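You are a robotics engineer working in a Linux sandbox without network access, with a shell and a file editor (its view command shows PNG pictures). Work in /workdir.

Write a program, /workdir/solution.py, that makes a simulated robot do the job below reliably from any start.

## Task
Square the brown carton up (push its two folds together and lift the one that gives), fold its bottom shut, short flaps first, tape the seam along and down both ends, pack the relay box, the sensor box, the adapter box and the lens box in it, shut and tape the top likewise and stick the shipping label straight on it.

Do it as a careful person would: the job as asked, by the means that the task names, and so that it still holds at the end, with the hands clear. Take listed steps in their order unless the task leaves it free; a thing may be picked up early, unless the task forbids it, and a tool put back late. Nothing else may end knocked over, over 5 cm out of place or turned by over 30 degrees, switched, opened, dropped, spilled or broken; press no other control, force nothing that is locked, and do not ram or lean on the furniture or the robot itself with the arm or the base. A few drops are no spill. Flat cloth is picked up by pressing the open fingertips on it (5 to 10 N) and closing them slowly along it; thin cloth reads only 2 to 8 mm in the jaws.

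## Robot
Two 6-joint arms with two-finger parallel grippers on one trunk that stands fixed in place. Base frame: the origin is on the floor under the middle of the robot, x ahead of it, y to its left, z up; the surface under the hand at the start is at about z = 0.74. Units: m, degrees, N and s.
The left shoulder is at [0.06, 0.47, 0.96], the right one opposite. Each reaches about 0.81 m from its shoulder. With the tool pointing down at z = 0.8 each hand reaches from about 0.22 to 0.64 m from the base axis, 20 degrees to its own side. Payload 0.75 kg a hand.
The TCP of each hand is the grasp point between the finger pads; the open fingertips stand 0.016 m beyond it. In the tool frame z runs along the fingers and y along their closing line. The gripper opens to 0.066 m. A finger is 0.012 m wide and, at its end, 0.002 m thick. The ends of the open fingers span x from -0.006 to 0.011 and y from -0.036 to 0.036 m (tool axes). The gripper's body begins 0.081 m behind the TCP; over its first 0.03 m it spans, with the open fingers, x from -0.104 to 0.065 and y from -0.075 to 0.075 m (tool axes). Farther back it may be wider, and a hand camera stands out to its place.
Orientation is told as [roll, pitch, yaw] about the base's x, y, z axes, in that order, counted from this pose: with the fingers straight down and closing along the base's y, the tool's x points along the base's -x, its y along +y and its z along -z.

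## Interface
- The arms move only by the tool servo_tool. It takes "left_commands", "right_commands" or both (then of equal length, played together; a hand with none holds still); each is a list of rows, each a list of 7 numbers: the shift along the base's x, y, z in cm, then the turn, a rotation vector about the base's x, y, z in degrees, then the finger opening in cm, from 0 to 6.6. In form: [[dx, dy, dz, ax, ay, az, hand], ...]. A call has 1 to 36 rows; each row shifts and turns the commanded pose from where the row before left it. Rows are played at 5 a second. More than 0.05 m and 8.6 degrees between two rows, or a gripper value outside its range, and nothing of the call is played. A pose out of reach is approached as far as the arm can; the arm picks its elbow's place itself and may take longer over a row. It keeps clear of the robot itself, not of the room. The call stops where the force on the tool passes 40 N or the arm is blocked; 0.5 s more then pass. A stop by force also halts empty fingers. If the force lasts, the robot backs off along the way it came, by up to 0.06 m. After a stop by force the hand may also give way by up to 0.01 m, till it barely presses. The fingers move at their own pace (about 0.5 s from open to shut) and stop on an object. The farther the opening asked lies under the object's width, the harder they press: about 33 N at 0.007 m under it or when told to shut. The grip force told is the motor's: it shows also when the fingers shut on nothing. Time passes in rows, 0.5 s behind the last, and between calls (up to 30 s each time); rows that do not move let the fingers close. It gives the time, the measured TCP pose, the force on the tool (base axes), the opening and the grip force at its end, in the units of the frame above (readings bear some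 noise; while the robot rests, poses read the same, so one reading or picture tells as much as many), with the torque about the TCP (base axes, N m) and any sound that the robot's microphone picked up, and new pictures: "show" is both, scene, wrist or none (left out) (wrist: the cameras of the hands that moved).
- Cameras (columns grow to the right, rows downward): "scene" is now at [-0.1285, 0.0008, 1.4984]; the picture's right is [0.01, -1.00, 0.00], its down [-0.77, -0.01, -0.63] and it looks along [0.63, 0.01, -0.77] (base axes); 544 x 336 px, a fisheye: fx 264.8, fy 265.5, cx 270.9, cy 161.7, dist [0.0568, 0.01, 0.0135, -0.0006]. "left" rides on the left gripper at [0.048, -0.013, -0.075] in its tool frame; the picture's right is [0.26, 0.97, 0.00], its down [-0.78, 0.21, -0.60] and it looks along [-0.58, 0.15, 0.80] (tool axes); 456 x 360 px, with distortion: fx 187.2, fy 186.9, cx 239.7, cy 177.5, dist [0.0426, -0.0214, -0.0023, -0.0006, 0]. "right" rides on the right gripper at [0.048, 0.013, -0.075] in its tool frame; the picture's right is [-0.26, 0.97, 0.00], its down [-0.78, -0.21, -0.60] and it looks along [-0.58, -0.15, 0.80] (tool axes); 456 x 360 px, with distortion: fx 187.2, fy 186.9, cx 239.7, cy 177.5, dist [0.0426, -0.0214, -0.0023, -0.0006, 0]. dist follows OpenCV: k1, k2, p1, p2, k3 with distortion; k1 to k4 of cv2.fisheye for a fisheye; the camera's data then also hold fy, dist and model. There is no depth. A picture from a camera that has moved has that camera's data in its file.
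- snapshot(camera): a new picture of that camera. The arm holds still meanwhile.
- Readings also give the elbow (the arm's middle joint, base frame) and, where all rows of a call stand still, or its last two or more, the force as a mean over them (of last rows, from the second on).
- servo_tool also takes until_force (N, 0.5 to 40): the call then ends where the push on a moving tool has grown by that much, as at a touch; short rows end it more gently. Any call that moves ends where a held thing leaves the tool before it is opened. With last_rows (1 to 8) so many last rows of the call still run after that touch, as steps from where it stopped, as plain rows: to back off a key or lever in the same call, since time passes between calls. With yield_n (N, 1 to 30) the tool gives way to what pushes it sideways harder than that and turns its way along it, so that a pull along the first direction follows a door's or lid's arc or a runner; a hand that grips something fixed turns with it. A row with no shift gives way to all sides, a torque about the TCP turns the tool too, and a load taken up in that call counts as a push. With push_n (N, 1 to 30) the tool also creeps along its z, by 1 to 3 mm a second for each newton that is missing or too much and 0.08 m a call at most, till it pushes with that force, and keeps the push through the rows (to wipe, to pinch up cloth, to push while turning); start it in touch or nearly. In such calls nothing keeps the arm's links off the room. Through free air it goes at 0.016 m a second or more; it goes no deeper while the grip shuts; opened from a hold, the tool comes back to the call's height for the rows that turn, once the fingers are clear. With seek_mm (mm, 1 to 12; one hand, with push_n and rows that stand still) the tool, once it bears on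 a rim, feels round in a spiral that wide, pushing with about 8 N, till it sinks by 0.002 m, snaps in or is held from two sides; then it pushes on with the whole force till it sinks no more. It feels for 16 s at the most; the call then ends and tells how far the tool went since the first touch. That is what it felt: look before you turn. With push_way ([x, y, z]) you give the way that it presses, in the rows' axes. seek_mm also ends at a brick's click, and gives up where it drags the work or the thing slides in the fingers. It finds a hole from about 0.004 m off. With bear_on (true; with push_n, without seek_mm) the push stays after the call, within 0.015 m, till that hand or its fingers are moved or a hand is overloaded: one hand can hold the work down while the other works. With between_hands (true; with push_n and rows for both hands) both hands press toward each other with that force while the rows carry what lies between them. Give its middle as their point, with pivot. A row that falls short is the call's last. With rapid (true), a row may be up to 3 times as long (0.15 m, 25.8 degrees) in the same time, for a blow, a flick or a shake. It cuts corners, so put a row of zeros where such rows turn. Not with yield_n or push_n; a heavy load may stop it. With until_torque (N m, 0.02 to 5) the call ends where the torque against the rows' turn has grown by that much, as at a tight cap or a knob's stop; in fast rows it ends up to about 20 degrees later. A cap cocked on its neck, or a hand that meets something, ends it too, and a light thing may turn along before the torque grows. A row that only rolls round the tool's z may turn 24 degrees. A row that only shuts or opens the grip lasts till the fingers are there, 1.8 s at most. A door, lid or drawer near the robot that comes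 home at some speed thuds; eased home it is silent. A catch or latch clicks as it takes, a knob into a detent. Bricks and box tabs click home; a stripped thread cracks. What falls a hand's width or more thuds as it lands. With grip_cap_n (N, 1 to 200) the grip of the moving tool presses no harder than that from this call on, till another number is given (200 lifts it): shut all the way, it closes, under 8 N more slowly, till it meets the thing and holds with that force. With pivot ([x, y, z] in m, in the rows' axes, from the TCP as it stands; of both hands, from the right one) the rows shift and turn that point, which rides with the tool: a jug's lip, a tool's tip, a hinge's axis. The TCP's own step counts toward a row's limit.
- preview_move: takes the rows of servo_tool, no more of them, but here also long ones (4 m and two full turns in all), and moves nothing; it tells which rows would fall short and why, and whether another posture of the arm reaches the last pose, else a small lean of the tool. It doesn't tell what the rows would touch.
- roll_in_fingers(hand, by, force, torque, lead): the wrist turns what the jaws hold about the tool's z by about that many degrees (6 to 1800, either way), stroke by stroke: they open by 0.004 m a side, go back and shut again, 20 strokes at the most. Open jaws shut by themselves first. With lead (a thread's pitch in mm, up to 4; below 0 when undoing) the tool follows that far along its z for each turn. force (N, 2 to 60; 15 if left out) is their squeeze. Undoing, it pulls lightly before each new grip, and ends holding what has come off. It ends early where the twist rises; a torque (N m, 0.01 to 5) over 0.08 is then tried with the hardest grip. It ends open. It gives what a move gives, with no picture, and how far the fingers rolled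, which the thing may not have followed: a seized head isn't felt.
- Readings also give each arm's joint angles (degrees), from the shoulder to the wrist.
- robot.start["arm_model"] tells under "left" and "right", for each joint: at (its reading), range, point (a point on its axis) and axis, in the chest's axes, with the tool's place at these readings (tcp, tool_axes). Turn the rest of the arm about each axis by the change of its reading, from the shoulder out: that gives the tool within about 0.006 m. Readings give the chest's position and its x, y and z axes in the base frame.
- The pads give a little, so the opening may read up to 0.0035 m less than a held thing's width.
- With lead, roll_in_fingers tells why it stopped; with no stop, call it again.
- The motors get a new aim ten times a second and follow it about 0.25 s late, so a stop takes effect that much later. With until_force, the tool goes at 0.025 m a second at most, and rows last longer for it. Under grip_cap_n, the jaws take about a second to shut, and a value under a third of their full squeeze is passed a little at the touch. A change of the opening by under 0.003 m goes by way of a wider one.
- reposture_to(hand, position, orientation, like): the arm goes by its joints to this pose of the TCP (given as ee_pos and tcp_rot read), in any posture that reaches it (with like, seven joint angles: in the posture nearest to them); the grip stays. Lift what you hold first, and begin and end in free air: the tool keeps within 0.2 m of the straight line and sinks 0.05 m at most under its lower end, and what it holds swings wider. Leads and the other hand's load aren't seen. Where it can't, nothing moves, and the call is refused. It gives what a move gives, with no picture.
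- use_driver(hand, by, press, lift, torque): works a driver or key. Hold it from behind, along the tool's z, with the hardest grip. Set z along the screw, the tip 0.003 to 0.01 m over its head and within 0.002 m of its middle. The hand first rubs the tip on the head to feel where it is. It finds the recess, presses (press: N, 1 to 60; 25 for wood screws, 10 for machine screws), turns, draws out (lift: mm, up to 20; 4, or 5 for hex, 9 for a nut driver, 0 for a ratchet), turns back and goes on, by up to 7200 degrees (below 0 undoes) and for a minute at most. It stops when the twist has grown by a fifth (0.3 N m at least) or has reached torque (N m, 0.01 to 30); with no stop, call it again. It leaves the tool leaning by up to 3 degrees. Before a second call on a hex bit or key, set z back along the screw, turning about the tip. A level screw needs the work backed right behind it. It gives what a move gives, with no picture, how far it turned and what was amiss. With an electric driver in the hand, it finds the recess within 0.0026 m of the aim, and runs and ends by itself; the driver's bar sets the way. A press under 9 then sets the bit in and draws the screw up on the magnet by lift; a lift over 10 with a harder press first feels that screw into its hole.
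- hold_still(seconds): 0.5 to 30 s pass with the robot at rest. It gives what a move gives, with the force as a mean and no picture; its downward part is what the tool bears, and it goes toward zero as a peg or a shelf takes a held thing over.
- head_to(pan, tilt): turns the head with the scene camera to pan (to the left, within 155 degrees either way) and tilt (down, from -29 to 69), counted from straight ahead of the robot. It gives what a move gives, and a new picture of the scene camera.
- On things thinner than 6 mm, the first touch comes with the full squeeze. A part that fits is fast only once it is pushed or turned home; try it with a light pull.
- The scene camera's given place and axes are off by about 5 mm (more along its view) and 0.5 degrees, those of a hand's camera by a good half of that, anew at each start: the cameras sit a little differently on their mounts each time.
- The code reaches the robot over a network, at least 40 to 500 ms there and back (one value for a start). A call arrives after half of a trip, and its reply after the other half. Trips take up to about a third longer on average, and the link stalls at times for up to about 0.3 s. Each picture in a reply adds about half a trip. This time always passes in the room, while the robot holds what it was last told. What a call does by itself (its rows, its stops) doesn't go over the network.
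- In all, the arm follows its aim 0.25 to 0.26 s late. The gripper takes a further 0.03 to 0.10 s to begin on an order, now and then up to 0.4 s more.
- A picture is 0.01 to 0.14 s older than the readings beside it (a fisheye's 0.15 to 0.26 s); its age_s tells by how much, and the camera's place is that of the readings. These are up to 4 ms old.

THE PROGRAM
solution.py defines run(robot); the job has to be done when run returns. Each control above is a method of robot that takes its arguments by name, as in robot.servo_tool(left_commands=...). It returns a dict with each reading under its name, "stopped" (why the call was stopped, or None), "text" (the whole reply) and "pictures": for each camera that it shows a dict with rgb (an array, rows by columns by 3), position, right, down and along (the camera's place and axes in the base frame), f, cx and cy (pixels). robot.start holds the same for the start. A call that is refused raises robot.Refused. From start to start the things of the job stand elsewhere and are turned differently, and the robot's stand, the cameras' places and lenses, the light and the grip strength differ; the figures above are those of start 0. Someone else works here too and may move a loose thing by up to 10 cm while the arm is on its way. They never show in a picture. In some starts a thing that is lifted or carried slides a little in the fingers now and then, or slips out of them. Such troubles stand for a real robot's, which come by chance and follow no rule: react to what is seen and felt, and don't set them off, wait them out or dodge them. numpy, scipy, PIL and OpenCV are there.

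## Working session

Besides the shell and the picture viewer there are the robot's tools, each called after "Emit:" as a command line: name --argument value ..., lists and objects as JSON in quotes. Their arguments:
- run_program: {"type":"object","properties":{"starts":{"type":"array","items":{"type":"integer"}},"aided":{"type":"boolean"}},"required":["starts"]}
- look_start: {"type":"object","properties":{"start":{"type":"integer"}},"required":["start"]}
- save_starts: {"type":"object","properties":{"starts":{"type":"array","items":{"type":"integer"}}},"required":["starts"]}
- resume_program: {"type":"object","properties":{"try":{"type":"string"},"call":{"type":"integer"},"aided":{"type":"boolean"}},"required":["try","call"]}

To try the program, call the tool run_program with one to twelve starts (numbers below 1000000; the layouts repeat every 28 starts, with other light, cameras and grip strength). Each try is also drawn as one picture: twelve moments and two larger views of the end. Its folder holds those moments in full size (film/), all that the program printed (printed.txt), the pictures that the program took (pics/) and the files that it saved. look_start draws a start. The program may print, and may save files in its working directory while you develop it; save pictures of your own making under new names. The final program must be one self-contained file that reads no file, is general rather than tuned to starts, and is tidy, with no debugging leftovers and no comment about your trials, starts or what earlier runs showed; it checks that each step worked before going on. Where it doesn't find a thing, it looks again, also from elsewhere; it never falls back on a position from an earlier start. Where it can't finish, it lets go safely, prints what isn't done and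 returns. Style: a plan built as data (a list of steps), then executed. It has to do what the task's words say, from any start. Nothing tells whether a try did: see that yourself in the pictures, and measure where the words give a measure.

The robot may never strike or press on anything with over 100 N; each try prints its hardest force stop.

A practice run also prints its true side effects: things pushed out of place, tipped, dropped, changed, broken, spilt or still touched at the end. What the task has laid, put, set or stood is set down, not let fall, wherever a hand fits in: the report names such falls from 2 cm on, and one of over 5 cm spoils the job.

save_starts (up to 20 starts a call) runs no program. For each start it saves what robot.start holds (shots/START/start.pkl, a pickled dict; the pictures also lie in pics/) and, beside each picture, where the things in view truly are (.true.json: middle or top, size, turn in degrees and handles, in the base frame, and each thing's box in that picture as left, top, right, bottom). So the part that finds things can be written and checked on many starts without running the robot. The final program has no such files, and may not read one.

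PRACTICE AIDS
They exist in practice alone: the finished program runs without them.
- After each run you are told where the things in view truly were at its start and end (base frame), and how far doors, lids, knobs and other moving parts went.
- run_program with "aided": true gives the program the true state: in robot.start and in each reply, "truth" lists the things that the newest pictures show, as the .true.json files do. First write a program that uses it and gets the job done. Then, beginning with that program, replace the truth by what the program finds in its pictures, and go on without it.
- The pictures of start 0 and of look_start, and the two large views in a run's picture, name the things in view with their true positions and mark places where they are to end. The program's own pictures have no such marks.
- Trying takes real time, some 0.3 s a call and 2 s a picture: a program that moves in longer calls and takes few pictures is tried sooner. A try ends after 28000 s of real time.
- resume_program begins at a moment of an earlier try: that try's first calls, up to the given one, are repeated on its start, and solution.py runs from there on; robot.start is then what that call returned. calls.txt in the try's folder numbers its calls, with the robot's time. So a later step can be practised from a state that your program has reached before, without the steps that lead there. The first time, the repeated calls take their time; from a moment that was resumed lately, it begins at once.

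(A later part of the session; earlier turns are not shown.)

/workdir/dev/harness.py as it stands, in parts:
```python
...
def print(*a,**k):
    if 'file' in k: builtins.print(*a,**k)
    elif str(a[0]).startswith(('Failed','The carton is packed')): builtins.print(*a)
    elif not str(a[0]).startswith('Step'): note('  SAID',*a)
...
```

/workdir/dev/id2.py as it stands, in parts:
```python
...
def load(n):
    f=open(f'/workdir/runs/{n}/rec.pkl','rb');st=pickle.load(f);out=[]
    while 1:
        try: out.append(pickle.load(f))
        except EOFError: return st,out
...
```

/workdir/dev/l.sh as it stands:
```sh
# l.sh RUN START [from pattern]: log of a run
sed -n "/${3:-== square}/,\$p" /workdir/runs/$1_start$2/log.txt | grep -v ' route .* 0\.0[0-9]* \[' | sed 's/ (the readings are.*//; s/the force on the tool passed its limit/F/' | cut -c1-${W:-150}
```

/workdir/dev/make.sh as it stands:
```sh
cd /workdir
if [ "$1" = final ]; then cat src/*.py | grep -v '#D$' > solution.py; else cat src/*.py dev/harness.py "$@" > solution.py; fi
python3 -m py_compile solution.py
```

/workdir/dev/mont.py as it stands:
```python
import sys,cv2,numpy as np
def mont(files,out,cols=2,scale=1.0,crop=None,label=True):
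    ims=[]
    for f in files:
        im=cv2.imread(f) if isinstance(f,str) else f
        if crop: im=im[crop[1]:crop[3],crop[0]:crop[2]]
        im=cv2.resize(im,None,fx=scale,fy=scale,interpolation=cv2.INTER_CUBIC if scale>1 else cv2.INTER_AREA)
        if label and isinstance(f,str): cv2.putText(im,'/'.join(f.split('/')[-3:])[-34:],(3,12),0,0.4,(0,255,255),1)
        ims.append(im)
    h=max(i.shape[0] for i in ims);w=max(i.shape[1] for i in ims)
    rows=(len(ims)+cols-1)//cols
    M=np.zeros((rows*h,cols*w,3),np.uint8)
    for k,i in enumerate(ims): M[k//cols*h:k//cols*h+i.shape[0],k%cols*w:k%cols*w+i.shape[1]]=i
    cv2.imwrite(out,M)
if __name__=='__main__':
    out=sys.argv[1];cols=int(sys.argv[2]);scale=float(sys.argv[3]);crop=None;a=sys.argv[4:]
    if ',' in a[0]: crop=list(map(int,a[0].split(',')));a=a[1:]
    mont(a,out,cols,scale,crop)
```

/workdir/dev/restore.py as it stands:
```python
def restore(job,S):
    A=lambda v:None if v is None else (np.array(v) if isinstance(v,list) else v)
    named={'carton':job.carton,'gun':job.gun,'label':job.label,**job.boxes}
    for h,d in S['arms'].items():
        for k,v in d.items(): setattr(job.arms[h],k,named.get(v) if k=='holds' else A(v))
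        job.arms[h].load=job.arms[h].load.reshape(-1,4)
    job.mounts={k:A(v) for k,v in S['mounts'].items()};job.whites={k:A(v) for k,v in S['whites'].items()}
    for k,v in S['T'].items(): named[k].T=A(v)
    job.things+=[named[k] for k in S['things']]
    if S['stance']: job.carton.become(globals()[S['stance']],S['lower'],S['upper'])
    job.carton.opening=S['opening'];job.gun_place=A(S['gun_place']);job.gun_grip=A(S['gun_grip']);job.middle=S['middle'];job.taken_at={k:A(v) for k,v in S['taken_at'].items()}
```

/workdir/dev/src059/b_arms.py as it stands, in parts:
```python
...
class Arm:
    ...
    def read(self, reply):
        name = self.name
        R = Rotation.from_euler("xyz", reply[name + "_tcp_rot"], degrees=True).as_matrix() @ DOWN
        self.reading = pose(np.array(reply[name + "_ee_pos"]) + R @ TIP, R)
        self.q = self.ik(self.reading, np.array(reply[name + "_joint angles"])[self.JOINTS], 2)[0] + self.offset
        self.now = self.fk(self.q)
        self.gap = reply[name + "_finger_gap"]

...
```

```bash
cd /workdir && cat src/g_tape.py src/i_label.py
```

```text
# ---------------------------------------------------------------- the tape gun

GUN_WEIGHT = 2.8
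GUN_BALLS = np.array([[-0.005, 0.005, 0, 0.028], [-0.045, 0.02, 0, 0.035], [-0.1055, 0.06, 0, 0.056],
                      [-0.27, 0.033, 0, 0.025]])


def on_handle(pitch, x=-0.181, z=-0.016):
    """The pose of the right hand on the gun's handle."""
    return pose([x, 0.032, z], rot(Y, -pitch) @ rot(Z, 180) @ DOWN)


def on_its_nose(place, angle, pitch=None, **grip):
    """The same where the gun has been raised by an angle about its nose, pivoting between the fingertips."""
    raised = turned(place, at(place, [0.012, 0, -0.029]), place[:3, 1], angle)
    return raised @ on_handle(5 + angle if pitch is None else pitch, **grip)


def hold_gun(job, grip, weight=GUN_WEIGHT):
    """Notes the pose of the hand on the gun."""
    job.gun_grip, job.gun_lie, gun = grip, None, inv(grip)
    balls = np.c_[at(gun, GUN_BALLS[:, :3]), GUN_BALLS[:, 3]]
    job.right.carry(job.gun, balls, weight, at(gun, [-0.11, 0.04, 0]), gun[:3, 3])


def has_gun(job):
    return job.right.holds is job.gun and 0.017 < job.right.gap < 0.028


def grip_pitch(job):
    return np.degrees(np.arctan2(job.gun_grip[0, 2], job.gun_grip[0, 0]))


def check_gun(job):
    """Looks how the gun sits in the fingers."""
    expect(has_gun(job), "the tape gun is not in the fingers")
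    view, spread = job.look("right"), [0.01, 0.0015, 0.006, 1.5, 4, 1.5, 0, 0]
    usual = pose([-0.181, 0.033, -0.012], on_handle(51)[:3, :3])
    fits = [Fit([view], gun_shape(), job.right.now @ inv(grip), spread, 30, None, grip[:3, 3])
            for grip in (usual, job.gun_grip)]
    best = max(fits, key=lambda fit: fit.count)
    held(job, best)  #D
    expect(best.quality > 0.4, "the tape gun does not sit in the fingers as it should")
    hold_gun(job, inv(best.T) @ job.right.now)


def gun_rests(job, T, lie):
    """Notes where and how the gun rests. Standing on its edge, it is free to rock on its roll."""
    gun, job.gun_lie = job.gun, lie
    gun.T, gun.shape = T, gun_shape(lie)
    gun.spread, gun.behind = ([0.02, 0.02, 0, 0, 15, 10, 0, 0], None) if lie is ON_EDGE else (on_table(), "light")


def find_gun(job):
    """Looks where the gun is, and how it lies if it has left the hand without being laid down."""
    if job.gun_lie is None:
        centres = job.gun_place, level(*job.right.now[:2, 3] + [0, 0.08], 90, job.gun_place[2, 3])
        job.park("right")
        view, fits = job.look("scene"), []
        for T, lie in itertools.product(centres, (FLAT, ON_BACK, ON_EDGE)):
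            gun_rests(job, T, lie)
            fits.append((locate(view, job.gun.shape, T, 0.2, 180, job.gun.spread), lie))
        note("  lies", [(show(f.T), round(float(f.quality), 2), f.count) for f, _ in fits], truth("red tape gun", "centre"))  #D
        fit, lie = max(fits, key=lambda entry: entry[0].count * entry[0].quality)
        gun_rests(job, fit.T, lie)
    try:
        return job.find(job.gun)
    except Trouble:
        job.gun_lie = FLAT if job.gun_place is None else None
        raise


def raise_gun(job):
    """Grips the handle lightly and raises the gun on its nose, till the handle's end bears on the gripper."""
    arm, grip = job.right, inv(job.gun_lie) @ on_handle(52)
    place = job.approach(job.gun, lambda T: job.travel("right", shifted(on_its_nose(T, 0), 0.055 * Z), grip=0.045))
    job.go(leg(right=shifted(on_its_nose(place, 0), 0.05 * Z)), leg(0.02, right=on_its_nose(place, 0)),
           leg(rows=4, right_grip=0.019))
    note("  light gap", job.right.gap, job.readings["right_gripper_force"])  #D
    expect(0.02 < arm.gap < 0.028, "the tape gun's handle was missed")
    squeeze = job.readings["right_gripper_force"]
    if squeeze > 14:
        job.go(leg(rows=4, right_grip=arm.gap - (arm.gap - 0.019) * 11 / squeeze))
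        note("  eased", job.right.gap, job.readings["right_gripper_force"])  #D
    job.gun_place = place if job.gun_place is None else job.gun_place
    hold_gun(job, grip, GUN_WEIGHT / 2)
    job.go(*[leg(0.02, right=on_its_nose(place, 45 * s, 5 + 50 * s)) for s in np.linspace(0, 1, 8)[1:]],
           leg(rows=3, right_grip=0))
    hold_gun(job, grip)
    job.lift(0.1, "right")


def stand_gun_on_edge(job):
    """Stands a gun that is held from its wrong side on its edge, where it can be taken from the right one."""
    T = level(0.38, -0.3, 90, job.gun_place[2, 3]) @ ON_EDGE @ job.gun_grip
    job.travel("right", shifted(T, 0.08 * Z))
    job.go(leg(right=shifted(T, 0.02 * Z)), leg(0.006, right=T))
    job.right.carry()
    job.go(leg(rows=4, right_grip=OPEN), leg(0.02, right=T @ pose(-0.07 * Z)))


def grip_standing_gun(job):
    def hand(T, back):
        return T @ ON_EDGE @ on_handle(46) @ pose(-back * Z)

    place = job.approach(job.gun, lambda T: job.travel("right", hand(T, 0.08), grip=OPEN), "scene", "right")
    job.go(leg(right=hand(place, 0.06)), leg(0.015, right=hand(place, 0)), leg(rows=5, right_grip=0))
    hold_gun(job, on_handle(46))
    job.lift(0.1, "right")


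def take_gun(job):
    job.right.carry()
    find_gun(job)
    if job.gun_lie is ON_BACK:
        raise_gun(job)
        stand_gun_on_edge(job)
        find_gun(job)
    expect(job.gun_lie is not ON_BACK, "the tape gun lies on its back")
    (raise_gun if job.gun_lie is FLAT else grip_standing_gun)(job)
    check_gun(job)


def lay_gun_down(job):
    """Sets the gun's nose down where it came from and lowers the handle."""
    def raised(angle, up=0.0):
        return shifted(on_its_nose(job.gun_place, angle, x=job.gun_grip[0, 3] - 0.004, z=job.gun_grip[2, 3]), up * Z)

    job.travel("right", raised(47, 0.1))
    check_gun(job)
    steepest = np.clip(grip_pitch(job) - 4, 10, 48)
    job.go(leg(right=raised(steepest, 0.02)), leg(0.006, right=raised(steepest)))
    job.right.weight /= 2
    job.go(*[leg(right=raised(angle)) for angle in np.linspace(steepest, 0, 8)[1:]])
    job.right.carry()
    gun_rests(job, job.gun_place, FLAT)
    job.go(leg(rows=3, right_grip=0.045), leg(right=raised(0, 0.1)))


def put_gun_back(job):
    def in_place():
        job.right.carry()
        if job.gun_lie is FLAT:
            job.park("right")
        middle = pose([-0.14, 0.05, 0])
        return near(find_gun(job) @ middle, job.gun_place @ middle, 0.03, 18) and job.gun_lie is FLAT

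    if not has_gun(job):
        if in_place():
            return
        take_gun(job)
    lay_gun_down(job)
    expect(in_place(), "the tape gun does not lie in its place")


def ready_gun(job):
    """Has the gun sit well in the right hand, by a new grip if need be."""
    def sits_well():
        return grip_pitch(job) > 43 and -0.2 < job.gun_grip[0, 3] and job.gun_grip[2, 3] < -0.002

    for _ in range(3):
        if not has_gun(job):
            take_gun(job)
        if sits_well():
            return
        note("REGRIP")  #D
        lay_gun_down(job)
    raise Trouble("the tape gun does not sit in the fingers as it should")


def gun_over(y, z, lean):
    """The gun with its roller at a point over the seam, its handle leaning back to the right."""
    return pose([0, y, z], rot(X, lean) @ np.column_stack([-Z, -Y, -X]))


def lay_strip(job):
    """Lays tape up the carton's right end and along the seam, and cuts it beyond the left end."""
    carton, wall = job.carton, -HALF_LENGTH - 0.012
    ready_gun(job)

    def roller(y, z, lean, inward=0.0, down=0.0, brace=None, **more):
        top = carton.top
        if brace is not None:
            more.update(left_push=-brace * Z - 0.3 * inward * top[:3, 1])
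        return leg(right=top @ gun_over(y, z, lean) @ job.gun_grip, right_push=inward * top[:3, 1] - down * Z, **more)

    def hover(_):
        if job.left.holds is None:
            job.travel("left", over_seam(carton, 0.078, 0.06), grip=OPEN)
        job.travel("right", carton.top @ gun_over(-0.19, 0.02, 40) @ job.gun_grip)

    job.approach(carton, hover)
    if job.left.holds is None:
        steady(job, 0.078)
    job.go(roller(-0.17, -0.02, 52), roller(-0.145, -0.036, 60))
    check_gun(job)
    job.go(roller(-0.135, -0.038, 60, brace=14), roller(wall, -0.038, 60, step=0.007))
    probe(job, "wall")  #D
    stuck = job.heard("rip")
    low = -0.038 - np.clip(at(inv(carton.top) @ job.right.now, job.right.contact)[2] + 0.045, 0, 0.006)
    for z, force in ((low, 7), (low, 9), (low + 0.004, 10), (-0.029, 11), (-0.024, 12)):
        job.go(roller(wall, z, 60, force, brace=14, rows=3))
        probe(job, "press")  #D
        stuck = stuck or job.heard("rip")
        if stuck:
            break
    expect(stuck, "the tape does not take on the carton's end")
    job.go(roller(wall, z, 60, force + 1, rows=2), roller(wall, -0.002, 63, force + 1, step=0.005),
           roller(wall, 0.021, 57, force - 2, step=0.005), roller(-0.115, 0.029, 50, rows=2),
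           roller(-0.108, 0.028, 3, brace=10, rows=3))
    unbroken = not job.heard("snap")
    check_gun(job)
    job.go(roller(-0.102, 0.014, 0, rows=3), roller(-0.102, 0.013, 0, down=5.5, rows=3),
           roller(-0.03, 0.013, 0, down=5.5, step=0.012), roller(0, 0.013, 2, down=5.5, step=0.012))
    probe(job, "middle")  #D
    expect(job.heard("rip"), "no tape runs off along the seam")
    unbroken = unbroken and not job.heard("snap")
    job.left.carry()
    job.go(leg(left=shifted(job.left.goal, 0.03 * Z + 0.02 * Y)))
    job.travel("left", pose([0.29, 0.26, carton.top[2, 3] + 0.05], axes([0.1, -0.55, -0.83], y=X)))
    for force in (5, 7, 9):
        job.go(roller(0.085, 0.013, 14, down=force, step=0.015), roller(0.106, 0.013, 16, down=force, step=0.007),
               roller(0.107, 0.013, 16, down=force, rows=2), roller(0.118, 0.013, 20, step=0.006),
               roller(0.145, 0.013, 20, step=0.01))
        job.go(roller(0.15, -0.016, 18, step=0.006))
        if not job.heard("snap"):
            job.go(roller(0.149, -0.03, 14, step=0.004))
        if job.heard("snap"):
            break
        note("NOT CUT")  #D
        job.go(roller(0.15, 0.025, 16), roller(0.08, 0.022, 14))
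    expect(job.heard("snap"), "the tape is not cut")
    job.go(roller(0.165, 0, 18), roller(0.16, 0.05, 25), roller(-0.16, 0.06, 20))
    expect(unbroken, "the tape has skipped a piece")


def check_tape(job):
    """Looks at the seam and at the right end, where the tape is of a stronger brown than the card beside it."""
    def taped(view, points):
        on, beside = ([np.mean([sample(view.saturation, view.project(at(top, points + x * X))) for x in xs], 0)
                       for xs in ((-0.01, 0, 0.01), (-0.05, -0.042, 0.042, 0.05))])
        note("  tape", (100 * (on - np.median(beside))).round().astype(int).tolist(), round(float(np.median(beside)), 2))  #D
        return np.all(on > np.median(beside) + 0.06)

    job.find(job.carton)
    top = job.carton.top
    expect(taped(job.look("scene"), np.linspace(-0.095 * Y, 0.095 * Y, 15)), "the tape leaves a part of the seam bare")
    end = -HALF_LENGTH * Y
    eye, target = at(top, end + [[-0.02, -0.15, 0.09], [0.03, 0, -0.04]])
    job.travel("right", eye_pose("right", eye, target, 0), grip=OPEN)
    expect(taped(job.look("right"), end - np.linspace(0.01 * Z, 0.042 * Z, 5)), "the tape does not run down the end")


def tape_seam(job):
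    lay_strip(job)
    expect(attempt(job, put_gun_back), "the tape gun cannot be put back")
    check_tape(job)


def spin(job, quarter, place):
    """Turns the carton a quarter round to the left, with the fingertips at two opposite corners.

    The first quarter takes the seam from across the robot to along it, the second one takes it on to across.
    """
    carton = job.carton
    half = (HALF_WIDTH, HALF_LENGTH) if quarter == 1 else (HALF_LENGTH, HALF_WIDTH)
    goal = level(*place, carton.top[2, 3])

    def start():
        yaw = wrap(yaw_of(carton.T) - 90 * (quarter - 1) - 60, 180) + 60
        return level(*carton.T[:2, 3], yaw, carton.top[2, 3])

    def hands(share, gap, z=-0.03):
        T = between(start(), goal, share)
        s = np.clip((yaw_of(T) - 12) / 90, 0, 1)
        leans = {"left": rot(X, 25 * s - 35) @ rot(Y, 8 + 17 * s), "right": rot(X, 30 * s - 32) @ rot(Y, 12 + 18 * s)}
        return {hand: T @ pose(R=rot(Z, 90 - 90 * side)) @ pose([half[0] + gap, half[1] - 0.028, z], leans[hand])
                @ pose([0.0085, 0, 0], axes(-Z, x=X)) for hand, side in SIDE.items()}

    def hover(_):
        for hand in HANDS:
            job.travel(hand, hands(0, 0.02, 0.05)[hand], grip=0)

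    job.find(carton)
    job.approach(carton, hover)
    steps = int(max(20, yaw_of(goal) - yaw_of(start())) / 5)
    job.go(leg(**hands(0, 0.02)), leg(0.008, **hands(0, 0.003)))
    job.insist(*[leg(**hands(share, 0)) for share in np.linspace(0, 1, steps + 1)[1:]])
    job.go(leg(0.01, **hands(1, 0.02)), leg(**hands(1, 0.02, 0.05)))
    carton.T = level(*place[:2], place[2] - 3 - 90 * (quarter - 1))
    job.park(*HANDS)
    job.find(carton)
    expect(near(start(), goal, 0.03, 12), "the carton did not turn")


# ---------------------------------------------------------------- the label

LABEL_PLACE = level(-0.03, -0.02, 90, 0.002)


def push_left(job, y):
    """Pushes the carton to the left, so that the right hand can come at its top nearly level."""
    def pusher(along, z):
        return job.carton.top @ pose([0, along - HALF_LENGTH, z], rot(X, 50) @ rot(Z, 90) @ DOWN)

    job.park("left")
    job.approach(job.carton, lambda _: job.travel("right", pusher(-0.04, 0.02), grip=OPEN))
    by = max(0, y - job.carton.T[1, 3])
    job.go(leg(right=pusher(-0.02, -0.05)), leg(0.015, right=pusher(by, -0.05)), leg(right=pusher(by - 0.04, -0.03)),
           leg(right=pusher(by - 0.06, 0.08)))
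    job.carton.T = job.carton.T @ pose(by * Y)
    expect(job.find(job.carton)[1, 3] > y - 0.03, "the carton does not slide")


def on_label(T, turn, depth, pitch, up=0.0):
    """The pose of the right hand that comes from this far to the right and pinches the label's end this deep."""
    return T @ pose([depth - LABEL / 2, 0, up], rot(Y, pitch) @ rot(Z, turn) @ axes(X, x=-Y))


def way_to_label(job):
    """The turn and the pitch of the hand: as level as the things beside the label allow."""
    def room(way):
        poses = [on_label(job.label.T, way[0], depth, way[1]) for depth in (-0.02, 0.012)]
        postures = [job.right.posture(T, -1) for T in poses]
        return min(0.01, *[job.clearance("right", q, job.label) - 10 * miss for q, miss in postures])

    ways = [(turn, pitch) for pitch in (15, 20, 25, 30) for turn in (20, 12, 5, 28, -3)]
    note("  label way", max(ways, key=room), round(room(max(ways, key=room)), 3))  #D
    return max(ways, key=room)


def take_label(job):
    """Pinches the end of the label and peels it off."""
    def hover(T):
        job.travel("right", on_label(T, way_to_label(job)[0], -0.06, 25, 0.085), -1, 0.03)

    job.right.carry()
    job.find(job.label)
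    T = job.approach(job.label, hover)
    turn, pitch = way_to_label(job)
    job.label_turn = turn
    job.go(leg(right=on_label(T, turn, -0.025, pitch, 0.025)), leg(right=on_label(T, turn, -0.02, pitch)),
           leg(0.01, right=on_label(T, turn, 0.012, pitch, -0.002)))
    with contextlib.suppress(Stopped):
        job.go(leg(rows=4, right_grip=0))
    job.insist(leg(0.005, right=on_label(T, turn, 0.01, pitch - 5, 0.02)),
               leg(0.015, right=on_label(T, turn, 0, 10, 0.1)))
    left_behind = Fit([job.look("scene")], label_shape(), T, on_table(0.003, 2), 3, None)
    note("  left behind", round(left_behind.quality, 2), left_behind.count, job.right.gap)  #D
    expect(left_behind.quality < 0.55, "the label has stayed on its feeder")
    job.right.carry(job.label)


def stick_label(job):
    """Lays the label along the seam, its free end first, and presses it on piece by piece."""
    carton, twist = job.carton, 0.0

    def place():
        return carton.top @ LABEL_PLACE

    def held(up, pitch):
        T = on_label(place(), job.label_turn, LABEL - np.sqrt(0.102 ** 2 - 0.9 * min(up, 0.07) ** 2), pitch, up)
        return turned(T, T[:3, 3], Z, -twist)

    def presser(x, up):
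        return place() @ pose([x, 0, up], axes([-0.5, 0, -0.86], x=Z))

    def tap(x):
        return [leg(left=presser(x, 0.014)), leg(0.008, left=presser(x, 0.002)),
                leg(rows=3, left=presser(x, 0), left_push=-8 * Z)]

    def hover(_):
        job.travel("right", held(0.1, 12), -1)
        job.travel("left", presser(0.09, 0.07), grip=0.04)

    if job.right.holds is None:
        take_label(job)
    job.find(carton)
    job.approach(carton, hover)
    job.go(leg(right=held(0.072, 12)))
    guess = pose(job.right.now[:3, 3], place()[:3, :3] @ rot(Y, 30)) @ pose([LABEL / 2 - 0.012, 0, 0])
    views, spread = [job.look("scene"), job.look("left")], [0.008, 0.008, 0.004, 3, 6, 7, 0, 0]
    fit = Fit(views, label_shape(), Fit(views[:1], label_shape(), guess, spread, 6, "card").T, spread, 12, "card")
    if fit.quality < 0.4:
        job.right.carry()
        raise Trouble("the label is not in the fingers")
    twist = wrap(yaw_of(fit.T @ pose(R=rot(Z, -90))) - yaw_of(carton.T))
    note("label", show(fit.T), round(fit.quality, 2), "twist", round(twist, 1), truth("shipping label", "centre"), truth("shipping label", "yaw"))  #D
    job.go(leg(right=held(0.072, 12), rows=2), leg(0.008, right=held(0.045, 12)), leg(0.005, right=held(0.025, 17)),
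           leg(0.005, right=held(0.006, 22)))
    job.go(*tap(0.04), leg(left=presser(0.04, 0.014)), *tap(-0.005))
    job.go(leg(rows=3, right=shifted(job.right.goal, 0.003 * Z), right_grip=0.008))
    job.right.carry()
    job.go(leg(0.005, right=shifted(job.right.goal, -0.03 * place()[:3, 0])))
    job.go(leg(right=shifted(job.right.goal, 0.03 * Z - 0.05 * place()[:3, 0])), leg(left=presser(-0.005, 0.014)),
           *tap(-0.04), leg(left=presser(-0.04, 0.014)), leg(left=presser(0.05, 0.09)))


def check_label(job):
    job.park("left")
    job.find(job.carton)
    place = job.carton.top @ LABEL_PLACE
    fit = locate(job.look("scene"), label_shape(), place, 0.03, 15, behind="card")
    note("label on", show(inv(place) @ fit.T), round(fit.quality, 2))  #D
    expect(fit.quality > 0.6 and abs(yaw_of(inv(place) @ fit.T)) < 6, "the label does not lie straight on the carton")
```

```bash
cd /workdir && sh dev/make.sh && timeout 550 python3 dev/dry.py 12 2>&1 | cut -c1-150 | tail -70; python3 - <<'E'
import json,glob
for s in range(18):
    d=json.load(open(f'/workdir/shots/{s}/pics/000_scene.true.json'))['things']
    T={t['name']:t for t in d}
    print(s,[ (n[:4],T[n]['centre'][:2],int(T[n]['yaw'])) for n in('relay box','sensor box','adapter box','lens box','shipping label','red tape gun') if n in T])
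E
```

```text
#66 IK right 0.0022 [   9.   26.  113.   -1.   36. -174.]
#67 IK right 0.0051 [   9.   18.   93.   -1.   59. -174.]
#79 IK travel right 0.0071 [   8.   18.   75.   -0.   81. -174.]
#80 IK right 0.0023 [   8.   19.   79.   -0.   77. -174.]
#81 IK right 0.006 [   9.   21.   94.   -0.   60. -174.]
#82 IK right 0.0023 [   9.   23.  114.   -1.   38. -174.]
#85 == turn the carton a quarter round t=267 00:59:41
#86 route right 0 -15 0.008 [0.079 0.044]
#92 == turn it another quarter t=286 00:59:41
#99 == tape the bottom seam from the other end t=307 00:59:41
#99 IK travel right 0.0029 [   9.   20.  112.   -1.   43. -174.]
#100 IK right 0.0028 [   9.   20.  112.   -1.   42. -174.]
#101   light gap 0.019 0.0
#101 IK right 0.0022 [   9.   26.  113.   -1.   36. -174.]
#102 IK right 0.0051 [   9.   18.   93.   -1.   59. -174.]
#116 IK travel right 0.0071 [   8.   18.   75.   -0.   81. -174.]
#117 IK right 0.0023 [   8.   19.   79.   -0.   77. -174.]
#118 IK right 0.006 [   9.   21.   94.   -0.   60. -174.]
#119 IK right 0.0023 [   9.   23.  114.   -1.   38. -174.]
#122 == turn the carton upright t=378 00:59:42
#129 == spread the long top flaps t=403 00:59:43
#135 == pack the relay box t=423 00:59:43
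#135   ways [(0.014, 60, 40, 8), (0.009, 120, 40, 8), (0.009, 90, 40, 16)]
#135 route left 0 -15 0.004 [0.189 0.026]
#137   draw (464.0 136.0 740.0 y-4.0) (420.0 210.0 740.0 y0.0)
#138 route left 0 -15 0.003 [0.043 0.017]
#142 route left 8 0 0.004 [0.057 0.026]
#146   packed (0.0 0.0 0.0 y-0.0) 1 None
#146 == pack the sensor box t=454 00:59:45
#146   ways []
#146 EXPECT the sensor box is out of reach
Traceback (most recent call last):
  File "/workdir/dev/dry.py", line 44, in <module>
    try: G['run'](Fake())
         ~~~~~~~~^^^^^^^^
  File "/workdir/solution.py", line 2132, in run
    def run(robot): _run(Rec(robot));note('END t=%.0f'%REC[0].clock,time.strftime('%X'))
                    ~~~~^^^^^^^^^^^^
  File "/workdir/solution.py", line 2060, in run
    if not attempt(job, step, *arguments):
           ~~~~~~~^^^^^^^^^^^^^^^^^^^^^^^
  File "/workdir/solution.py", line 2034, in attempt
    step(job, *arguments)
    ~~~~^^^^^^^^^^^^^^^^^
  File "/workdir/solution.py", line 1863, in pack
    take_box(job, name)
    ~~~~~~~~^^^^^^^^^^^
  File "/workdir/solution.py", line 1811, in take_box
    T = job.approach(box, hover, "scene", "left") @ grasp
        ~~~~~~~~~~~~^^^^^^^^^^^^^^^^^^^^^^^^^^^^^
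  File "/workdir/dev/dry.py", line 22, in <lambda>
    Job.find=find;Job.approach=lambda s,t,h,*c:(h(t.T),t.T)[1]
                                                ~^^^^^
  File "/workdir/solution.py", line 1805, in hover
    grasp = bring_in_reach(job, name)
  File "/workdir/solution.py", line 1782, in bring_in_reach
    draw_near(job, name)
    ~~~~~~~~~^^^^^^^^^^^
  File "/workdir/solution.py", line 1767, in draw_near
    job.approach(box, hover, "scene", "left")
    ~~~~~~~~~~~~^^^^^^^^^^^^^^^^^^^^^^^^^^^^^
  File "/workdir/dev/dry.py", line 22, in <lambda>
    Job.find=find;Job.approach=lambda s,t,h,*c:(h(t.T),t.T)[1]
                                                ~^^^^^
  File "/workdir/solution.py", line 1762, in hover
    way = best_stroke(job, name, goal)
  File "/workdir/solution.py", line 1752, in best_stroke
    return next(filter(can_follow, ways), ways[0])
                                          ~~~~^^^
IndexError: list index out of range
0 [('rela', [0.463, 0.218], 30), ('sens', [0.338, 0.2], 4), ('adap', [0.638, 0.064], -84), ('lens', [0.594, 0.232], -28), ('ship', [0.624, -0.143], -77), ('red ', [0.429, -0.308], 6)]
1 [('rela', [0.459, 0.214], 2), ('sens', [0.342, 0.193], -12), ('adap', [0.65, 0.117], -81), ('lens', [0.608, 0.206], -7), ('ship', [0.631, -0.11], -80), ('red ', [0.416, -0.311], 4)]
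2 [('rela', [0.495, 0.196], 2), ('sens', [0.336, 0.225], 10), ('adap', [0.61, 0.071], -99), ('lens', [0.643, 0.176], 2), ('ship', [0.651, -0.126], -72), ('red ', [0.418, -0.297], 3)]
3 [('rela', [0.492, 0.213], 8), ('sens', [0.328, 0.209], 31), ('adap', [0.617, 0.133], -72), ('lens', [0.599, 0.224], 1), ('ship', [0.63, -0.112], -79), ('red ', [0.479, -0.299], 9)]
4 [('rela', [0.482, 0.182], 3), ('sens', [0.356, 0.232], 0), ('adap', [0.606, 0.094], -72), ('lens', [0.643, 0.211], 10), ('ship', [0.659, -0.119], -70), ('red ', [0.451, -0.302], 9)]
5 [('rela', [0.474, 0.197], -1), ('sens', [0.35, 0.23], 15), ('adap', [0.632, 0.107], -60), ('lens', [0.623, 0.21], 23), ('ship', [0.672, -0.107], -105), ('red ', [0.464, -0.293], 2)]
6 [('rela', [0.461, 0.19], 6), ('sens', [0.334, 0.202], -26), ('adap', [0.654, 0.118], -85), ('lens', [0.567, 0.222], 6), ('ship', [0.609, -0.105], -76), ('red ', [0.475, -0.295], 1)]
7 [('rela', [0.468, 0.204], 10), ('sens', [0.326, 0.213], -11), ('adap', [0.622, 0.083], -74), ('lens', [0.599, 0.23], -23), ('ship', [0.626, -0.057], -93), ('red ', [0.53, -0.293], 13)]
8 [('rela', [0.481, 0.235], 7), ('sens', [0.313, 0.198], 7), ('adap', [0.632, 0.083], -107), ('lens', [0.654, 0.177], -7), ('ship', [0.61, -0.066], -85), ('red ', [0.453, -0.309], 7)]
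9 [('rela', [0.49, 0.222], 8), ('sens', [0.309, 0.203], 8), ('adap', [0.557, 0.122], -63), ('lens', [0.652, 0.203], 20), ('ship', [0.619, -0.11], -69), ('red ', [0.501, -0.289], 4)]
10 [('rela', [0.467, 0.225], -9), ('sens', [0.345, 0.191], 4), ('adap', [0.606, 0.07], -65), ('lens', [0.592, 0.173], 24), ('ship', [0.675, -0.144], -89), ('red ', [0.444, -0.292], 1)]
11 [('rela', [0.49, 0.22], 7), ('sens', [0.326, 0.218], -4), ('adap', [0.642, 0.08], -81), ('lens', [0.607, 0.162], 3), ('ship', [0.604, -0.097], -107), ('red ', [0.525, -0.286], 5)]
12 [('rela', [0.464, 0.136], -4), ('sens', [0.312, 0.078], -1), ('adap', [0.636, -0.066], -63), ('lens', [0.568, 0.128], 20), ('ship', [0.654, -0.202], -83), ('red ', [0.496, -0.387], 4)]
13 [('rela', [0.492, 0.216], -7), ('sens', [0.348, 0.227], 8), ('adap', [0.62, 0.094], -114), ('lens', [0.628, 0.215], -10), ('ship', [0.621, -0.07], -104), ('red ', [0.468, -0.29], 3)]
14 [('rela', [0.49, 0.22], -5), ('sens', [0.319, 0.216], 1), ('adap', [0.653, 0.1], -93), ('lens', [0.618, 0.192], -25), ('ship', [0.638, -0.061], -68), ('red ', [0.466, -0.31], 4)]
15 [('rela', [0.497, 0.199], -1), ('sens', [0.327, 0.192], 2), ('adap', [0.644, 0.099], -98), ('lens', [0.627, 0.195], -2), ('ship', [0.619, -0.068], -73), ('red ', [0.525, -0.291], 8)]
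16 [('rela', [0.465, 0.231], 0), ('sens', [0.311, 0.225], 22), ('adap', [0.615, 0.098], -100), ('lens', [0.632, 0.215], 11), ('ship', [0.65, -0.138], -93), ('red ', [0.459, -0.313], 5)]
17 [('rela', [0.47, 0.22], 3), ('sens', [0.335, 0.22], -2), ('adap', [0.605, 0.08], -86), ('lens', [0.595, 0.21], -5), ('ship', [0.635, -0.115], -90), ('red ', [0.459, -0.313], 5)]
```

View /workdir/shots/12/pics/000_scene.png

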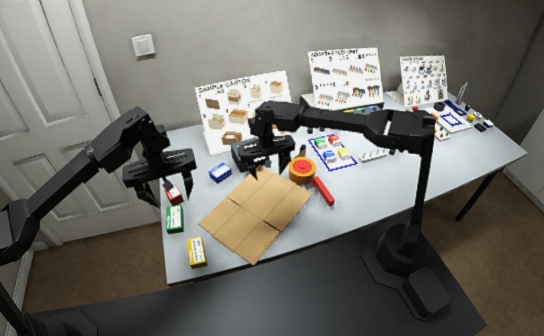

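```bash
cd /workdir && cat dev/harness.py | head -120; head -c 1500 runs/059_start90/calls.txt; W=150 sh dev/l.sh 060 72 'grips\|opening' | head -20
```

```text
import json,pickle,time
np.set_printoptions(precision=4,suppress=True,linewidth=220)
_log=[];_said=set();REC=[]
def note(*a,once=0):
    n=REC[0].n if REC else 0
    if once:
        if (a[:2],n) in _said: return
        _said.add((a[:2],n))
    if not _log: _log.append(open('log.txt','w'))
    print(f'#{n}',*a,file=_log[0],flush=True)
def show(T): return '(%.1f %.1f %.1f y%.1f)'%(*(T[:3,3]*1000),yaw_of(T))
STD=('stops so far','taken','clock','left_','right_','chest','head pan','left joints','right joints','truth')
class Rec:
    def __init__(s,robot):
        s._r=robot;s.Refused=robot.Refused;s._f=open('rec.pkl','wb');s.start=robot.start;s.n=0;s.truth={};s.clock=0;REC.append(s)
        pickle.dump(dict(s.start),s._f)
    def __getattr__(s,name):
        def call(**kw):
            r=dict(getattr(s._r,name)(**kw));s.n+=1;s.clock=r.get('clock',s.clock)
            if name=='snapshot': s.truth={t['name'].replace('brown carton','c').strip():t for t in r.get('truth',[])}
            x=[l[:150] for l in r['text'].split('\n') if l and not l.startswith(STD) and l!='heard: rip']
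            if x: note('  !',x)
            pickle.dump((name,kw,r),s._f);s._f.flush();return r
        return call
def truth(n,k): return REC[0].truth.get(n,{}).get(k) if REC else None
def begin(words): note('==',words,'t=%.0f'%REC[0].clock,time.strftime('%X'))
def flaps_now(): return ' '.join(f"{''.join(w[0] for w in n.split()[1:3])}:{t['now']:.0f}" for n,t in sorted(REC[0].truth.items()) if 'now' in t and n.startswith('c '))
def seen(thing,fit):
    T=REC[0].truth;e=''
    if thing.name=='carton':
        t=T.get('c inside')
        if t and thing.stance is not None: e='err '+str(np.round((fit.T[:2,3]-t['top'][:2]-(thing.stance is ON_SIDE)*.045*fit.T[:2,0])*1000))+' %.0f'%wrap(yaw_of(fit.T)-t['yaw'],90)
        e+=' '+flaps_now()
    else:
        t=T.get({'tape gun':'red tape gun','label':'shipping label'}.get(thing.name,thing.name))
        if t: e='err '+str(np.round((at(fit.T,[-.1415,.0495,0] if thing.name=='tape gun' else [0,0,0])[:2]-t['centre'][:2])*1000))+' %.0f'%wrap(yaw_of(fit.T)-t['yaw'],90)
    note('  see',thing.name,show(fit.T),'q%.2f n%d'%(fit.quality,fit.count),e)
def held(job,fit):
    K=inv(fit.T)@job.right.now;t=REC[0].truth.get('red tape gun')
    note('  held',(K[:3,3]*1000).round(),'g%.0f tw%.1f'%(np.degrees(np.arctan2(K[0,2],K[0,0])),np.degrees(np.arcsin(K[0,1]))),'q%.2f'%fit.quality,'gap%.1f'%(job.right.gap*1000),t and ((at(fit.T,[-.1415,.0495,0])-t['centre'])*1000).round())
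def probe(job,tag):
    e=at(inv(job.carton.top)@job.right.now,job.right.contact);note('  ',tag,(e*1000).round(),job.sounds)
def grips(job,T): note('  grips',*[str((at(inv(T)@a.now,[-.0085,0,0])*1000).round(1))+'F%.0f'%np.linalg.norm(job.readings[h+'_wrist_force']) for h,a in job.arms.items()])
def tape_seen(job):
    v=job.look('scene');ys=np.arange(-.099,.1,.011)
    note('  tape',''.join(str(min(9,int(10*v.share('tape',at(job.carton.top,[(x,y,0) for x in(-.012,0,.012)]))))) for y in ys),'beside %.1f'%v.share('tape',at(job.carton.top,[(x,y,0) for x in(-.05,.05) for y in ys])))
def flaps_seen(job):
    v=job.look('left');note('  flaps',[[round(v.share('card',at(job.carton.hinges,[on_flap(s*WIDTH/2*X,a,r,0)+y*Y for r in(.055,.068) for y in(-.09,-.06,-.03)])),1) for a in(-30,0,25,45)] for s in(-1,1)])
def ends_seen(job):
    for h,s in SIDE.items():
        tg=at(job.carton.top,[0,s*HALF_LENGTH,-.04]);eye=at(job.carton.top,[-.02,s*(HALF_LENGTH+.15),.09])
        job.travel(h,eye_pose(h,eye,tg,0),grip=OPEN);v=job.look(h)
        note('  end',h,''.join(str(min(9,int(10*v.share('tape',at(job.carton.top,[(x,s*HALF_LENGTH,z) for x in(-.012,0,.012)]))))) for z in np.arange(-.006,-.1,-.006)))
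    job.park(*HANDS)
def in_hand(job,name):
    job.look('left');t=REC[0].truth.get(name+' box')
    if t: note('  in hand',(at(inv(job.left.now),t['centre'])*1000).round(),'gap%.1f'%(job.left.gap*1000))
def packed(job,name):
    job.look('left');note('  packed',*[(n[0],(at(inv(job.carton.T),t['centre'])*1000).round().tolist(),round(wrap(t['yaw']-yaw_of(job.carton.T),90))) for n,t in REC[0].truth.items() if n.endswith('box') and n[:-4]==name])
import builtins
def print(*a,**k):
    if 'file' in k: builtins.print(*a,**k)
    elif str(a[0]).startswith(('Failed','The carton is packed')): builtins.print(*a)
    elif not str(a[0]).startswith('Step'): note('  SAID',*a)
_run=run
def run(robot): _run(Rec(robot));note('END t=%.0f'%REC[0].clock,time.strftime('%X'))
1 1.2 s head_to
2 3.5 s servo_tool
3 6.3 s servo_tool
4 6.3 s snapshot
5 8.6 s snapshot
6 15.5 s servo_tool
7 15.6 s snapshot
8 23.5 s servo_tool
9 25.2 s servo_tool
10 25.3 s snapshot
11 27.7 s servo_tool
12 27.7 s snapshot
13 32.8 s servo_tool
14 32.9 s snapshot
15 34.7 s servo_tool
16 34.8 s snapshot
17 39.0 s servo_tool
18 39.1 s snapshot
19 43.6 s servo_tool
20 43.7 s snapshot
21 46.3 s servo_tool
22 49.3 s servo_tool
23 49.4 s snapshot
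24 52.3 s servo_tool
25 52.3 s snapshot
26 57.0 s servo_tool
27 57.1 s snapshot
28 59.9 s servo_tool
29 60.0 s snapshot
30 65.0 s servo_tool
31 65.1 s snapshot
32 73.2 s servo_tool
33 73.3 s snapshot
34 80.1 s servo_tool
35 80.2 s snapshot
36 82.5 s servo_tool
37 82.5 s snapshot
38 85.2 s snapshot
39 85.9 s snapshot
40 88.4 s snapshot
41 89.3 s snapshot
42 90.6 s snapshot
43 92.4 s snapshot
44 94.1 s snapshot
45 99.0 s servo_tool
46 101.5 s servo_tool
47 101.6 s snapshot
48 105.7 s servo_tool
49 105.8 s snapshot
50 107.2 s servo_tool
51 108.0 s servo_tool
52 108.1 s snapshot
53 111.9 s servo_tool
54 111.9 s snapshot
55 113.6 s servo_tool
56 114.8 s servo_tool
57 114.9 s snapshot
58 118.2 s servo_tool
59 121.0 s servo_tool
60 121.0 s snapshot
61 124.1 s servo_tool
62 125.2 s servo_tool
63 126.6 s servo_tool
64 128.0 s servo_tool
65 129.5 s servo_tool
66 131.1 s servo_tool
67 132.2 s servo_tool
68 133.6 s servo_tool
69 134.7 s servo_tool
70 135.9 s servo_tool
71 137.3 s servo_tool
72 138.7 s servo_tool
73 139.5 s servo_tool
74 141.1 s servo#54   grips [  0.8 176.8   3.9]F30 [   1.3 -177.8    9.9]F22
#55   grips [  1.9 176.7   3.8]F18 [   4.1 -165.8   66.4]F17
#56 opening [75, 61, 69, 118] 0.0121 24.4
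#57   grips [  1.3 177.3   4.4]F13 [   4.3 -153.9   87.9]F10
#58   grips [ -0.8 169.5   5.7]F13 [   0.7 -148.4  105.3]F9
#59   grips [  1.2 144.7   6.9]F12 [   0.9 -155.1  124.1]F8
#60   grips [  0.3 121.8   8.9]F13 [   1.9 -160.   140. ]F7
#61   grips [-0.4 93.8 21. ]F14 [   1.9 -159.7  151.6]F7
#62   grips [-0.8 97.3 30.6]F16 [   1.4 -133.4  154. ]F13
#63   grips [-1.6 97.6 38.3]F16 [   1.8 -117.2  154.6]F13
#64   grips [  1.2 104.3  37.5]F4 [  2.2 -99.  155.3]F13
#66   93: bb:0 bt:-0 bw:86 fb:0 ft:0 lb:0 lt:0 lw:94 rb:-0
#71   see carton (386.9 -57.0 740.0 y-2.0) q0.86 n138  bb:0 bt:-0 bw:88 fb:0 ft:0 lb:0 lt:0 lw:92 rb:-0
#71   lean 2.2
#71 == stand it bottom up t=178 00:34:52
#74   see carton (386.5 -56.9 740.0 y-2.1) q0.86 n147 err [8. 4.] 1 bb:0 bt:-0 bw:88 fb:0 lb:0 lt:0 lw:92 rb:-0
#76    now bb:0 bt:-0 bw:89 fb:0 ft:0 lb:0 lt:0 lw:91 rb:-0 -93.0 [('left', [377.0, 55.0, 810.0], [1.0, 1.0, -3.0]), ('right', [370.0, -168.0, 817.0],
#78    now bb:0 bw:64 fb:0 ft:0 lb:0 lt:0 lw:116 rb:-0 rw:116 -97.0 [('left', [338.0, 52.0, 895.0], [-3.0, -4.0, -1.0]), ('right', [374.0, -148.0, 898
#80    now bb:0 bw:63 fb:0 ft:0 lb:0 lt:0 lw:117 rb:-0 rw:117 -99.0 [('left', [340.0, 51.0, 883.0], [-1.0, -5.0, 3.0]), ('right', [373.0, -148.0, 882.
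#82    now bb:0 bw:81 fb:0 lb:-0 lt:-0 lw:99 rb:-0 rw:99 -96.0 [('left', [335.0, 106.0, 999.0], [2.0, 0.0, -2.0]), ('right', [389.0, -206.0, 1004.0], 
```

```bash
cd /workdir && python3 - <<'E'
import glob,re,numpy as np
rows=[]
for f in sorted(glob.glob('runs/0[45][0-9]_start*/log.txt')):
    if int(f[5:8])<49: continue
    L=open(f).read().split('\n')
    def g(l):
        m=re.findall(r'\[([^\]]*)\]F',l); return [np.array(x.split(),float) for x in m]
    for i,l in enumerate(L):
        if ' opening [' in l:
            nxt=[g(x) for x in L[i+1:i+6] if 'grips' in x][:3]
            prv=[g(x) for x in L[max(0,i-4):i] if 'grips' in x][-2:]
            d=lambda p:'%.0f'%np.hypot(p[0][1]-p[1][1],0)
            print(f[5:16],l.split('opening')[1],'|',[d(p) for p in prv],[d(p) for p in nxt],[int(p[1][2]) for p in nxt])
E
```

```text
049_start0/  [71, 59, 70, 116] 0.0101 21.9 | ['352', '342'] ['332', '322', '304'] [79, 97, 116]
049_start1/  [64, 97, 77, 109] 0.0092 21.4 | ['352', '342'] ['332', '319', '306'] [80, 100, 118]
049_start10  [63, 51, 59, 104] 0.0099 21.1 | ['354', '344'] ['333', '321', '303'] [81, 98, 117]
049_start13  [83, 54, 74, 135] 0.0095 21.1 | ['354', '345'] ['334', '322', '306'] [81, 100, 118]
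049_start15  [69, 155, 138, 82] 0.0071 14.0 | ['352', '344'] ['332', '324', '308'] [81, 99, 117]
049_start16  [71, 57, 70, 109] 0.0117 23.3 | ['354', '343'] ['332', '319', '304'] [84, 101, 122]
049_start2/  [74, 65, 114, 149] 0.0091 20.4 | ['354', '344'] ['334', '324', '304'] [79, 97, 116]
049_start3/  [68, 66, 79, 122] 0.0094 20.5 | ['354', '345'] ['334', '321', '305'] [80, 99, 117]
049_start7/  [67, 65, 76, 104] 0.0104 21.6 | ['353', '342'] ['332', '320', '301'] [80, 98, 118]
049_start9/  [69, 46, 61, 82] 0.0098 20.7 | ['352', '342'] ['333', '320', '302'] [78, 98, 118]
050_start10  [62, 47, 55, 98] 0.0119 23.4 | ['353', '341'] ['331', '318', '301'] [84, 103, 121]
050_start11  [74, 64, 73, 121] 0.0094 21.4 | ['352', '342'] ['332', '320', '302'] [81, 99, 119]
050_start13  [77, 55, 61, 122] 0.0107 22.3 | ['354', '343'] ['333', '321', '304'] [83, 102, 121]
050_start14  [65, 60, 66, 113] 0.0105 22.1 | ['354', '343'] ['334', '321', '302'] [82, 100, 119]
050_start15  [60, 143, 106, 108] 0.0101 21.9 | ['351', '341'] ['330', '319', '303'] [81, 100, 119]
050_start17  [74, 58, 68, 118] 0.0113 23.1 | ['354', '342'] ['332', '319', '302'] [83, 103, 121]
050_start18  [78, 62, 80, 138] 0.0108 22.2 | ['355', '344'] ['334', '321', '304'] [83, 100, 119]
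050_start19  [68, 69, 77, 123] 0.0115 22.9 | ['355', '343'] ['332', '319', '300'] [84, 103, 123]
050_start4/  [60, 52, 59, 103] 0.0115 22.8 | ['355', '343'] ['332', '320', '305'] [83, 102, 120]
050_start5/  [61, 71, 75, 110] 0.0112 22.6 | ['352', '341'] ['330', '317', '300'] [83, 102, 120]
050_start6/  [46, 46, 62, 89] 0.0099 21.4 | ['351', '342'] ['332', '319', '302'] [80, 99, 119]
050_start8/  [71, 59, 66, 108] 0.0109 22.6 | ['353', '342'] ['332', '320', '302'] [83, 101, 120]
051_start11  [74, 55, 68, 109] 0.0104 22.6 | ['352', '341'] ['331', '318', '301'] [82, 101, 122]
051_start17  [73, 63, 72, 113] 0.0117 23.1 | ['354', '342'] ['332', '318', '300'] [84, 103, 122]
051_start20  [71, 66, 78, 124] 0.0117 22.9 | ['352', '340'] ['330', '319', '300'] [82, 100, 120]
051_start28  [34, 50, 69, 87] 0.0108 22.7 | ['352', '341'] ['330', '318', '303'] [81, 99, 119]
051_start30  [62, 82, 93, 131] 0.0103 21.8 | ['354', '344'] ['334', '321', '303'] [81, 99, 119]
051_start31  [67, 59, 57, 115] 0.0102 22.2 | ['354', '344'] ['333', '320', '302'] [83, 102, 120]
051_start35  [75, 60, 66, 125] 0.0112 22.1 | ['352', '341'] ['331', '318', '301'] [82, 101, 118]
051_start36  [63, 51, 66, 97] 0.0112 22.7 | ['354', '343'] ['332', '319', '301'] [83, 102, 121]
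051_start42  [58, 56, 61, 104] 0.0109 23.1 | ['353', '342'] ['332', '319', '301'] [82, 101, 120]
051_start44  [70, 63, 69, 114] 0.0114 24.5 | ['354', '343'] ['333', '319', '300'] [84, 104, 124]
054_start56  [64, 51, 59, 110] 0.0113 22.8 | ['352', '341'] ['330', '318', '302'] [81, 100, 120]
054_start57  [64, 126, 86, 115] 0.011 23.9 | ['351', '340'] ['330', '316', '300'] [83, 103, 122]
054_start58  [74, 65, 77, 154] 0.0103 21.7 | ['354', '344'] ['333', '321', '302'] [81, 99, 118]
054_start59  [68, 56, 64, 115] 0.0105 22.5 | ['354', '344'] ['333', '320', '303'] [83, 102, 120]
054_start60  [70, 58, 66, 128] 0.0107 22.3 | ['354', '344'] ['333', '320', '302'] [83, 101, 119]
054_start63  [75, 66, 67, 127] 0.0117 23.1 | ['352', '340'] ['330', '318', '301'] [83, 102, 120]
054_start64  [64, 68, 78, 107] 0.0109 22.2 | ['354', '343'] ['333', '320', '301'] [82, 101, 120]
054_start65  [56, 47, 65, 99] 0.0102 21.7 | ['352', '342'] ['332', '318', '301'] [81, 101, 119]
054_start67  [73, 120, 75, 112] 0.0105 23.0 | ['351', '341'] ['330', '317', '302'] [83, 101, 119]
054_start69  [79, 68, 81, 122] 0.0104 21.9 | ['354', '343'] ['332', '319', '301'] [83, 103, 121]
054_start72  [74, 53, 59, 124] 0.0124 24.5 | ['355', '342'] ['331', '318', '302'] [88, 105, 124]
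054_start73  [72, 55, 62, 113] 0.0108 22.6 | ['354', '343'] ['332', '320', '302'] [83, 102, 121]
```

```bash
cd /workdir && cat dev/lib.py | head -70; ls runs/059_start90/pics | grep png | sed -n 20,45p | tr '\n' ' '; grep -l "opening \[" runs/04[2-8]*/log.txt | while read f; do echo $f $(grep "opening \[" $f | awk '{print $1,$NF}' | tr '\n' ';'); done | awk '{ if ($0 ~ /;.*;/ || $0 !~ /2[0-9]\.[0-9];$/) print }'
```

```text
import json,pickle,glob,sys,time,os
def note(*a,**k): print(*a)
for f in sorted(glob.glob('/workdir/src/*.py')): exec(compile(open(f).read(),f,'exec'))
sys.path.insert(0,'/workdir/dev')
from mont import mont
np.set_printoptions(precision=4,suppress=True,linewidth=200)
def loadv(f,white=None):
    c=json.load(open(f[:-4]+'.json')); c['rgb']=cv2.imread(f)[:,:,::-1].copy(); v=View(c); v.balance(v.table_colour() if white is None else white); return v
def canvas(v,s=2): return cv2.resize(v.rgb[:,:,::-1].astype(np.uint8),None,fx=s,fy=s,interpolation=cv2.INTER_CUBIC)
def dots(im,uv,col,s=2,r=1):
    for p in np.reshape(uv,(-1,2)):
        if np.abs(p).max()<5000: cv2.circle(im,(int((p[0]+.5)*s*8-4),int((p[1]+.5)*s*8-4)),int(r*8),col,-1,cv2.LINE_AA,3)
def draw(im,fit,s=2,k=0,r=1):
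    rim,e=fit.rims[k],fit.edges[k];uv=rim.pixels(fit.full)[0];ok=np.zeros(len(uv),bool);ok[e[0]]=np.abs(rim.misses(e,fit.full)-fit.x[8])<.8
    dots(im,uv[ok],(0,255,0),s,r);dots(im,uv[~ok],(255,0,255),s,r)
def recs(run):
    f=open(sorted(glob.glob(f'/workdir/runs/{run}*'))[0]+'/rec.pkl','rb');out=[]
    while True:
        try: out.append(pickle.load(f))
        except EOFError: return out
def show(T): return '(%.1f %.1f %.1f y%.1f)'%(*(T[:3,3]*1000),yaw_of(T))
class Player:
    """a rig that only reads what a run recorded"""
    Refused=KeyError
    def __init__(s,run): s.R=recs(run);s.start=s.R[0];s.k=0
    def snapshot(s,camera): return s.R[s.k][2]
def shots_of(run,upto=None):
    P=Player(run);rig=Rig(P);out=[]
    for k in range(1,upto or len(P.R)):
        P.k=k;n,kw,r=P.R[k]
        if n=='snapshot':
            c=kw['camera'];v=rig.look(c);out.append((c,rig.arms[c].q if c in HANDS else None,v))
        else: rig.take(r)
    return rig,out,P
def rig22(run):
    """rig for old runs on start 22 with the calibration of 041"""
    if not os.path.exists('/tmp/c22.pkl'):
        rig,S,P=shots_of('041_start22');adjust(rig,S[:-1],locate(S[0][2],flat_carton(),level(.4,-.05,0),.16,45).T)
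        pickle.dump((rig.mounts,{h:a.offset for h,a in rig.arms.items()},rig.whites),open('/tmp/c22.pkl','wb'))
    m,o,w=pickle.load(open('/tmp/c22.pkl','rb'));P=Player(run);rig=Rig(P);rig.mounts=m;rig.whites=w
    for h in HANDS: rig.arms[h].offset=o[h]
    return rig,P
def view_at(rig,P,k):
    for j in range(max(1,k-6),k): rig.readings.update(P.R[j][2])
    P.k=k;return rig.look(P.R[k][1]['camera'])
def truth_at(P,k): return {t['name'].replace('brown carton','c').strip():t for t in P.R[k][2].get('truth',[])}
def job_at(run,n):
    exec(open('/workdir/dev/restore.py').read(),globals());d={};exec(open(f'/workdir/dev/st/{run}_{n}.py').read(),d)
    P=Player.__new__(Player);P.start=pickle.load(open(f'/workdir/runs/{run}/rec.pkl','rb'));job=Job(P);restore(job,d['STATE']);return job
046_right.png 048_scene.png 049_scene.png 050_scene.png 051_scene.png 052_scene.png 053_scene.png 054_scene.png 055_scene.png 059_scene.png 061_scene.png 064_scene.png 066_scene.png 069_scene.png 073_scene.png 117_scene.png 121_scene.png 123_scene.png 126_scene.png 128_scene.png 131_scene.png 134_scene.png 150_scene.png 153_scene.png 158_scene.png 161_scene.png runs/047_start10/log.txt #73 2.0;#87 25.2;
runs/048_start1/log.txt #61 11.0;#70 24.0;
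runs/048_start15/log.txt #72 14.8;#81 21.6;
```

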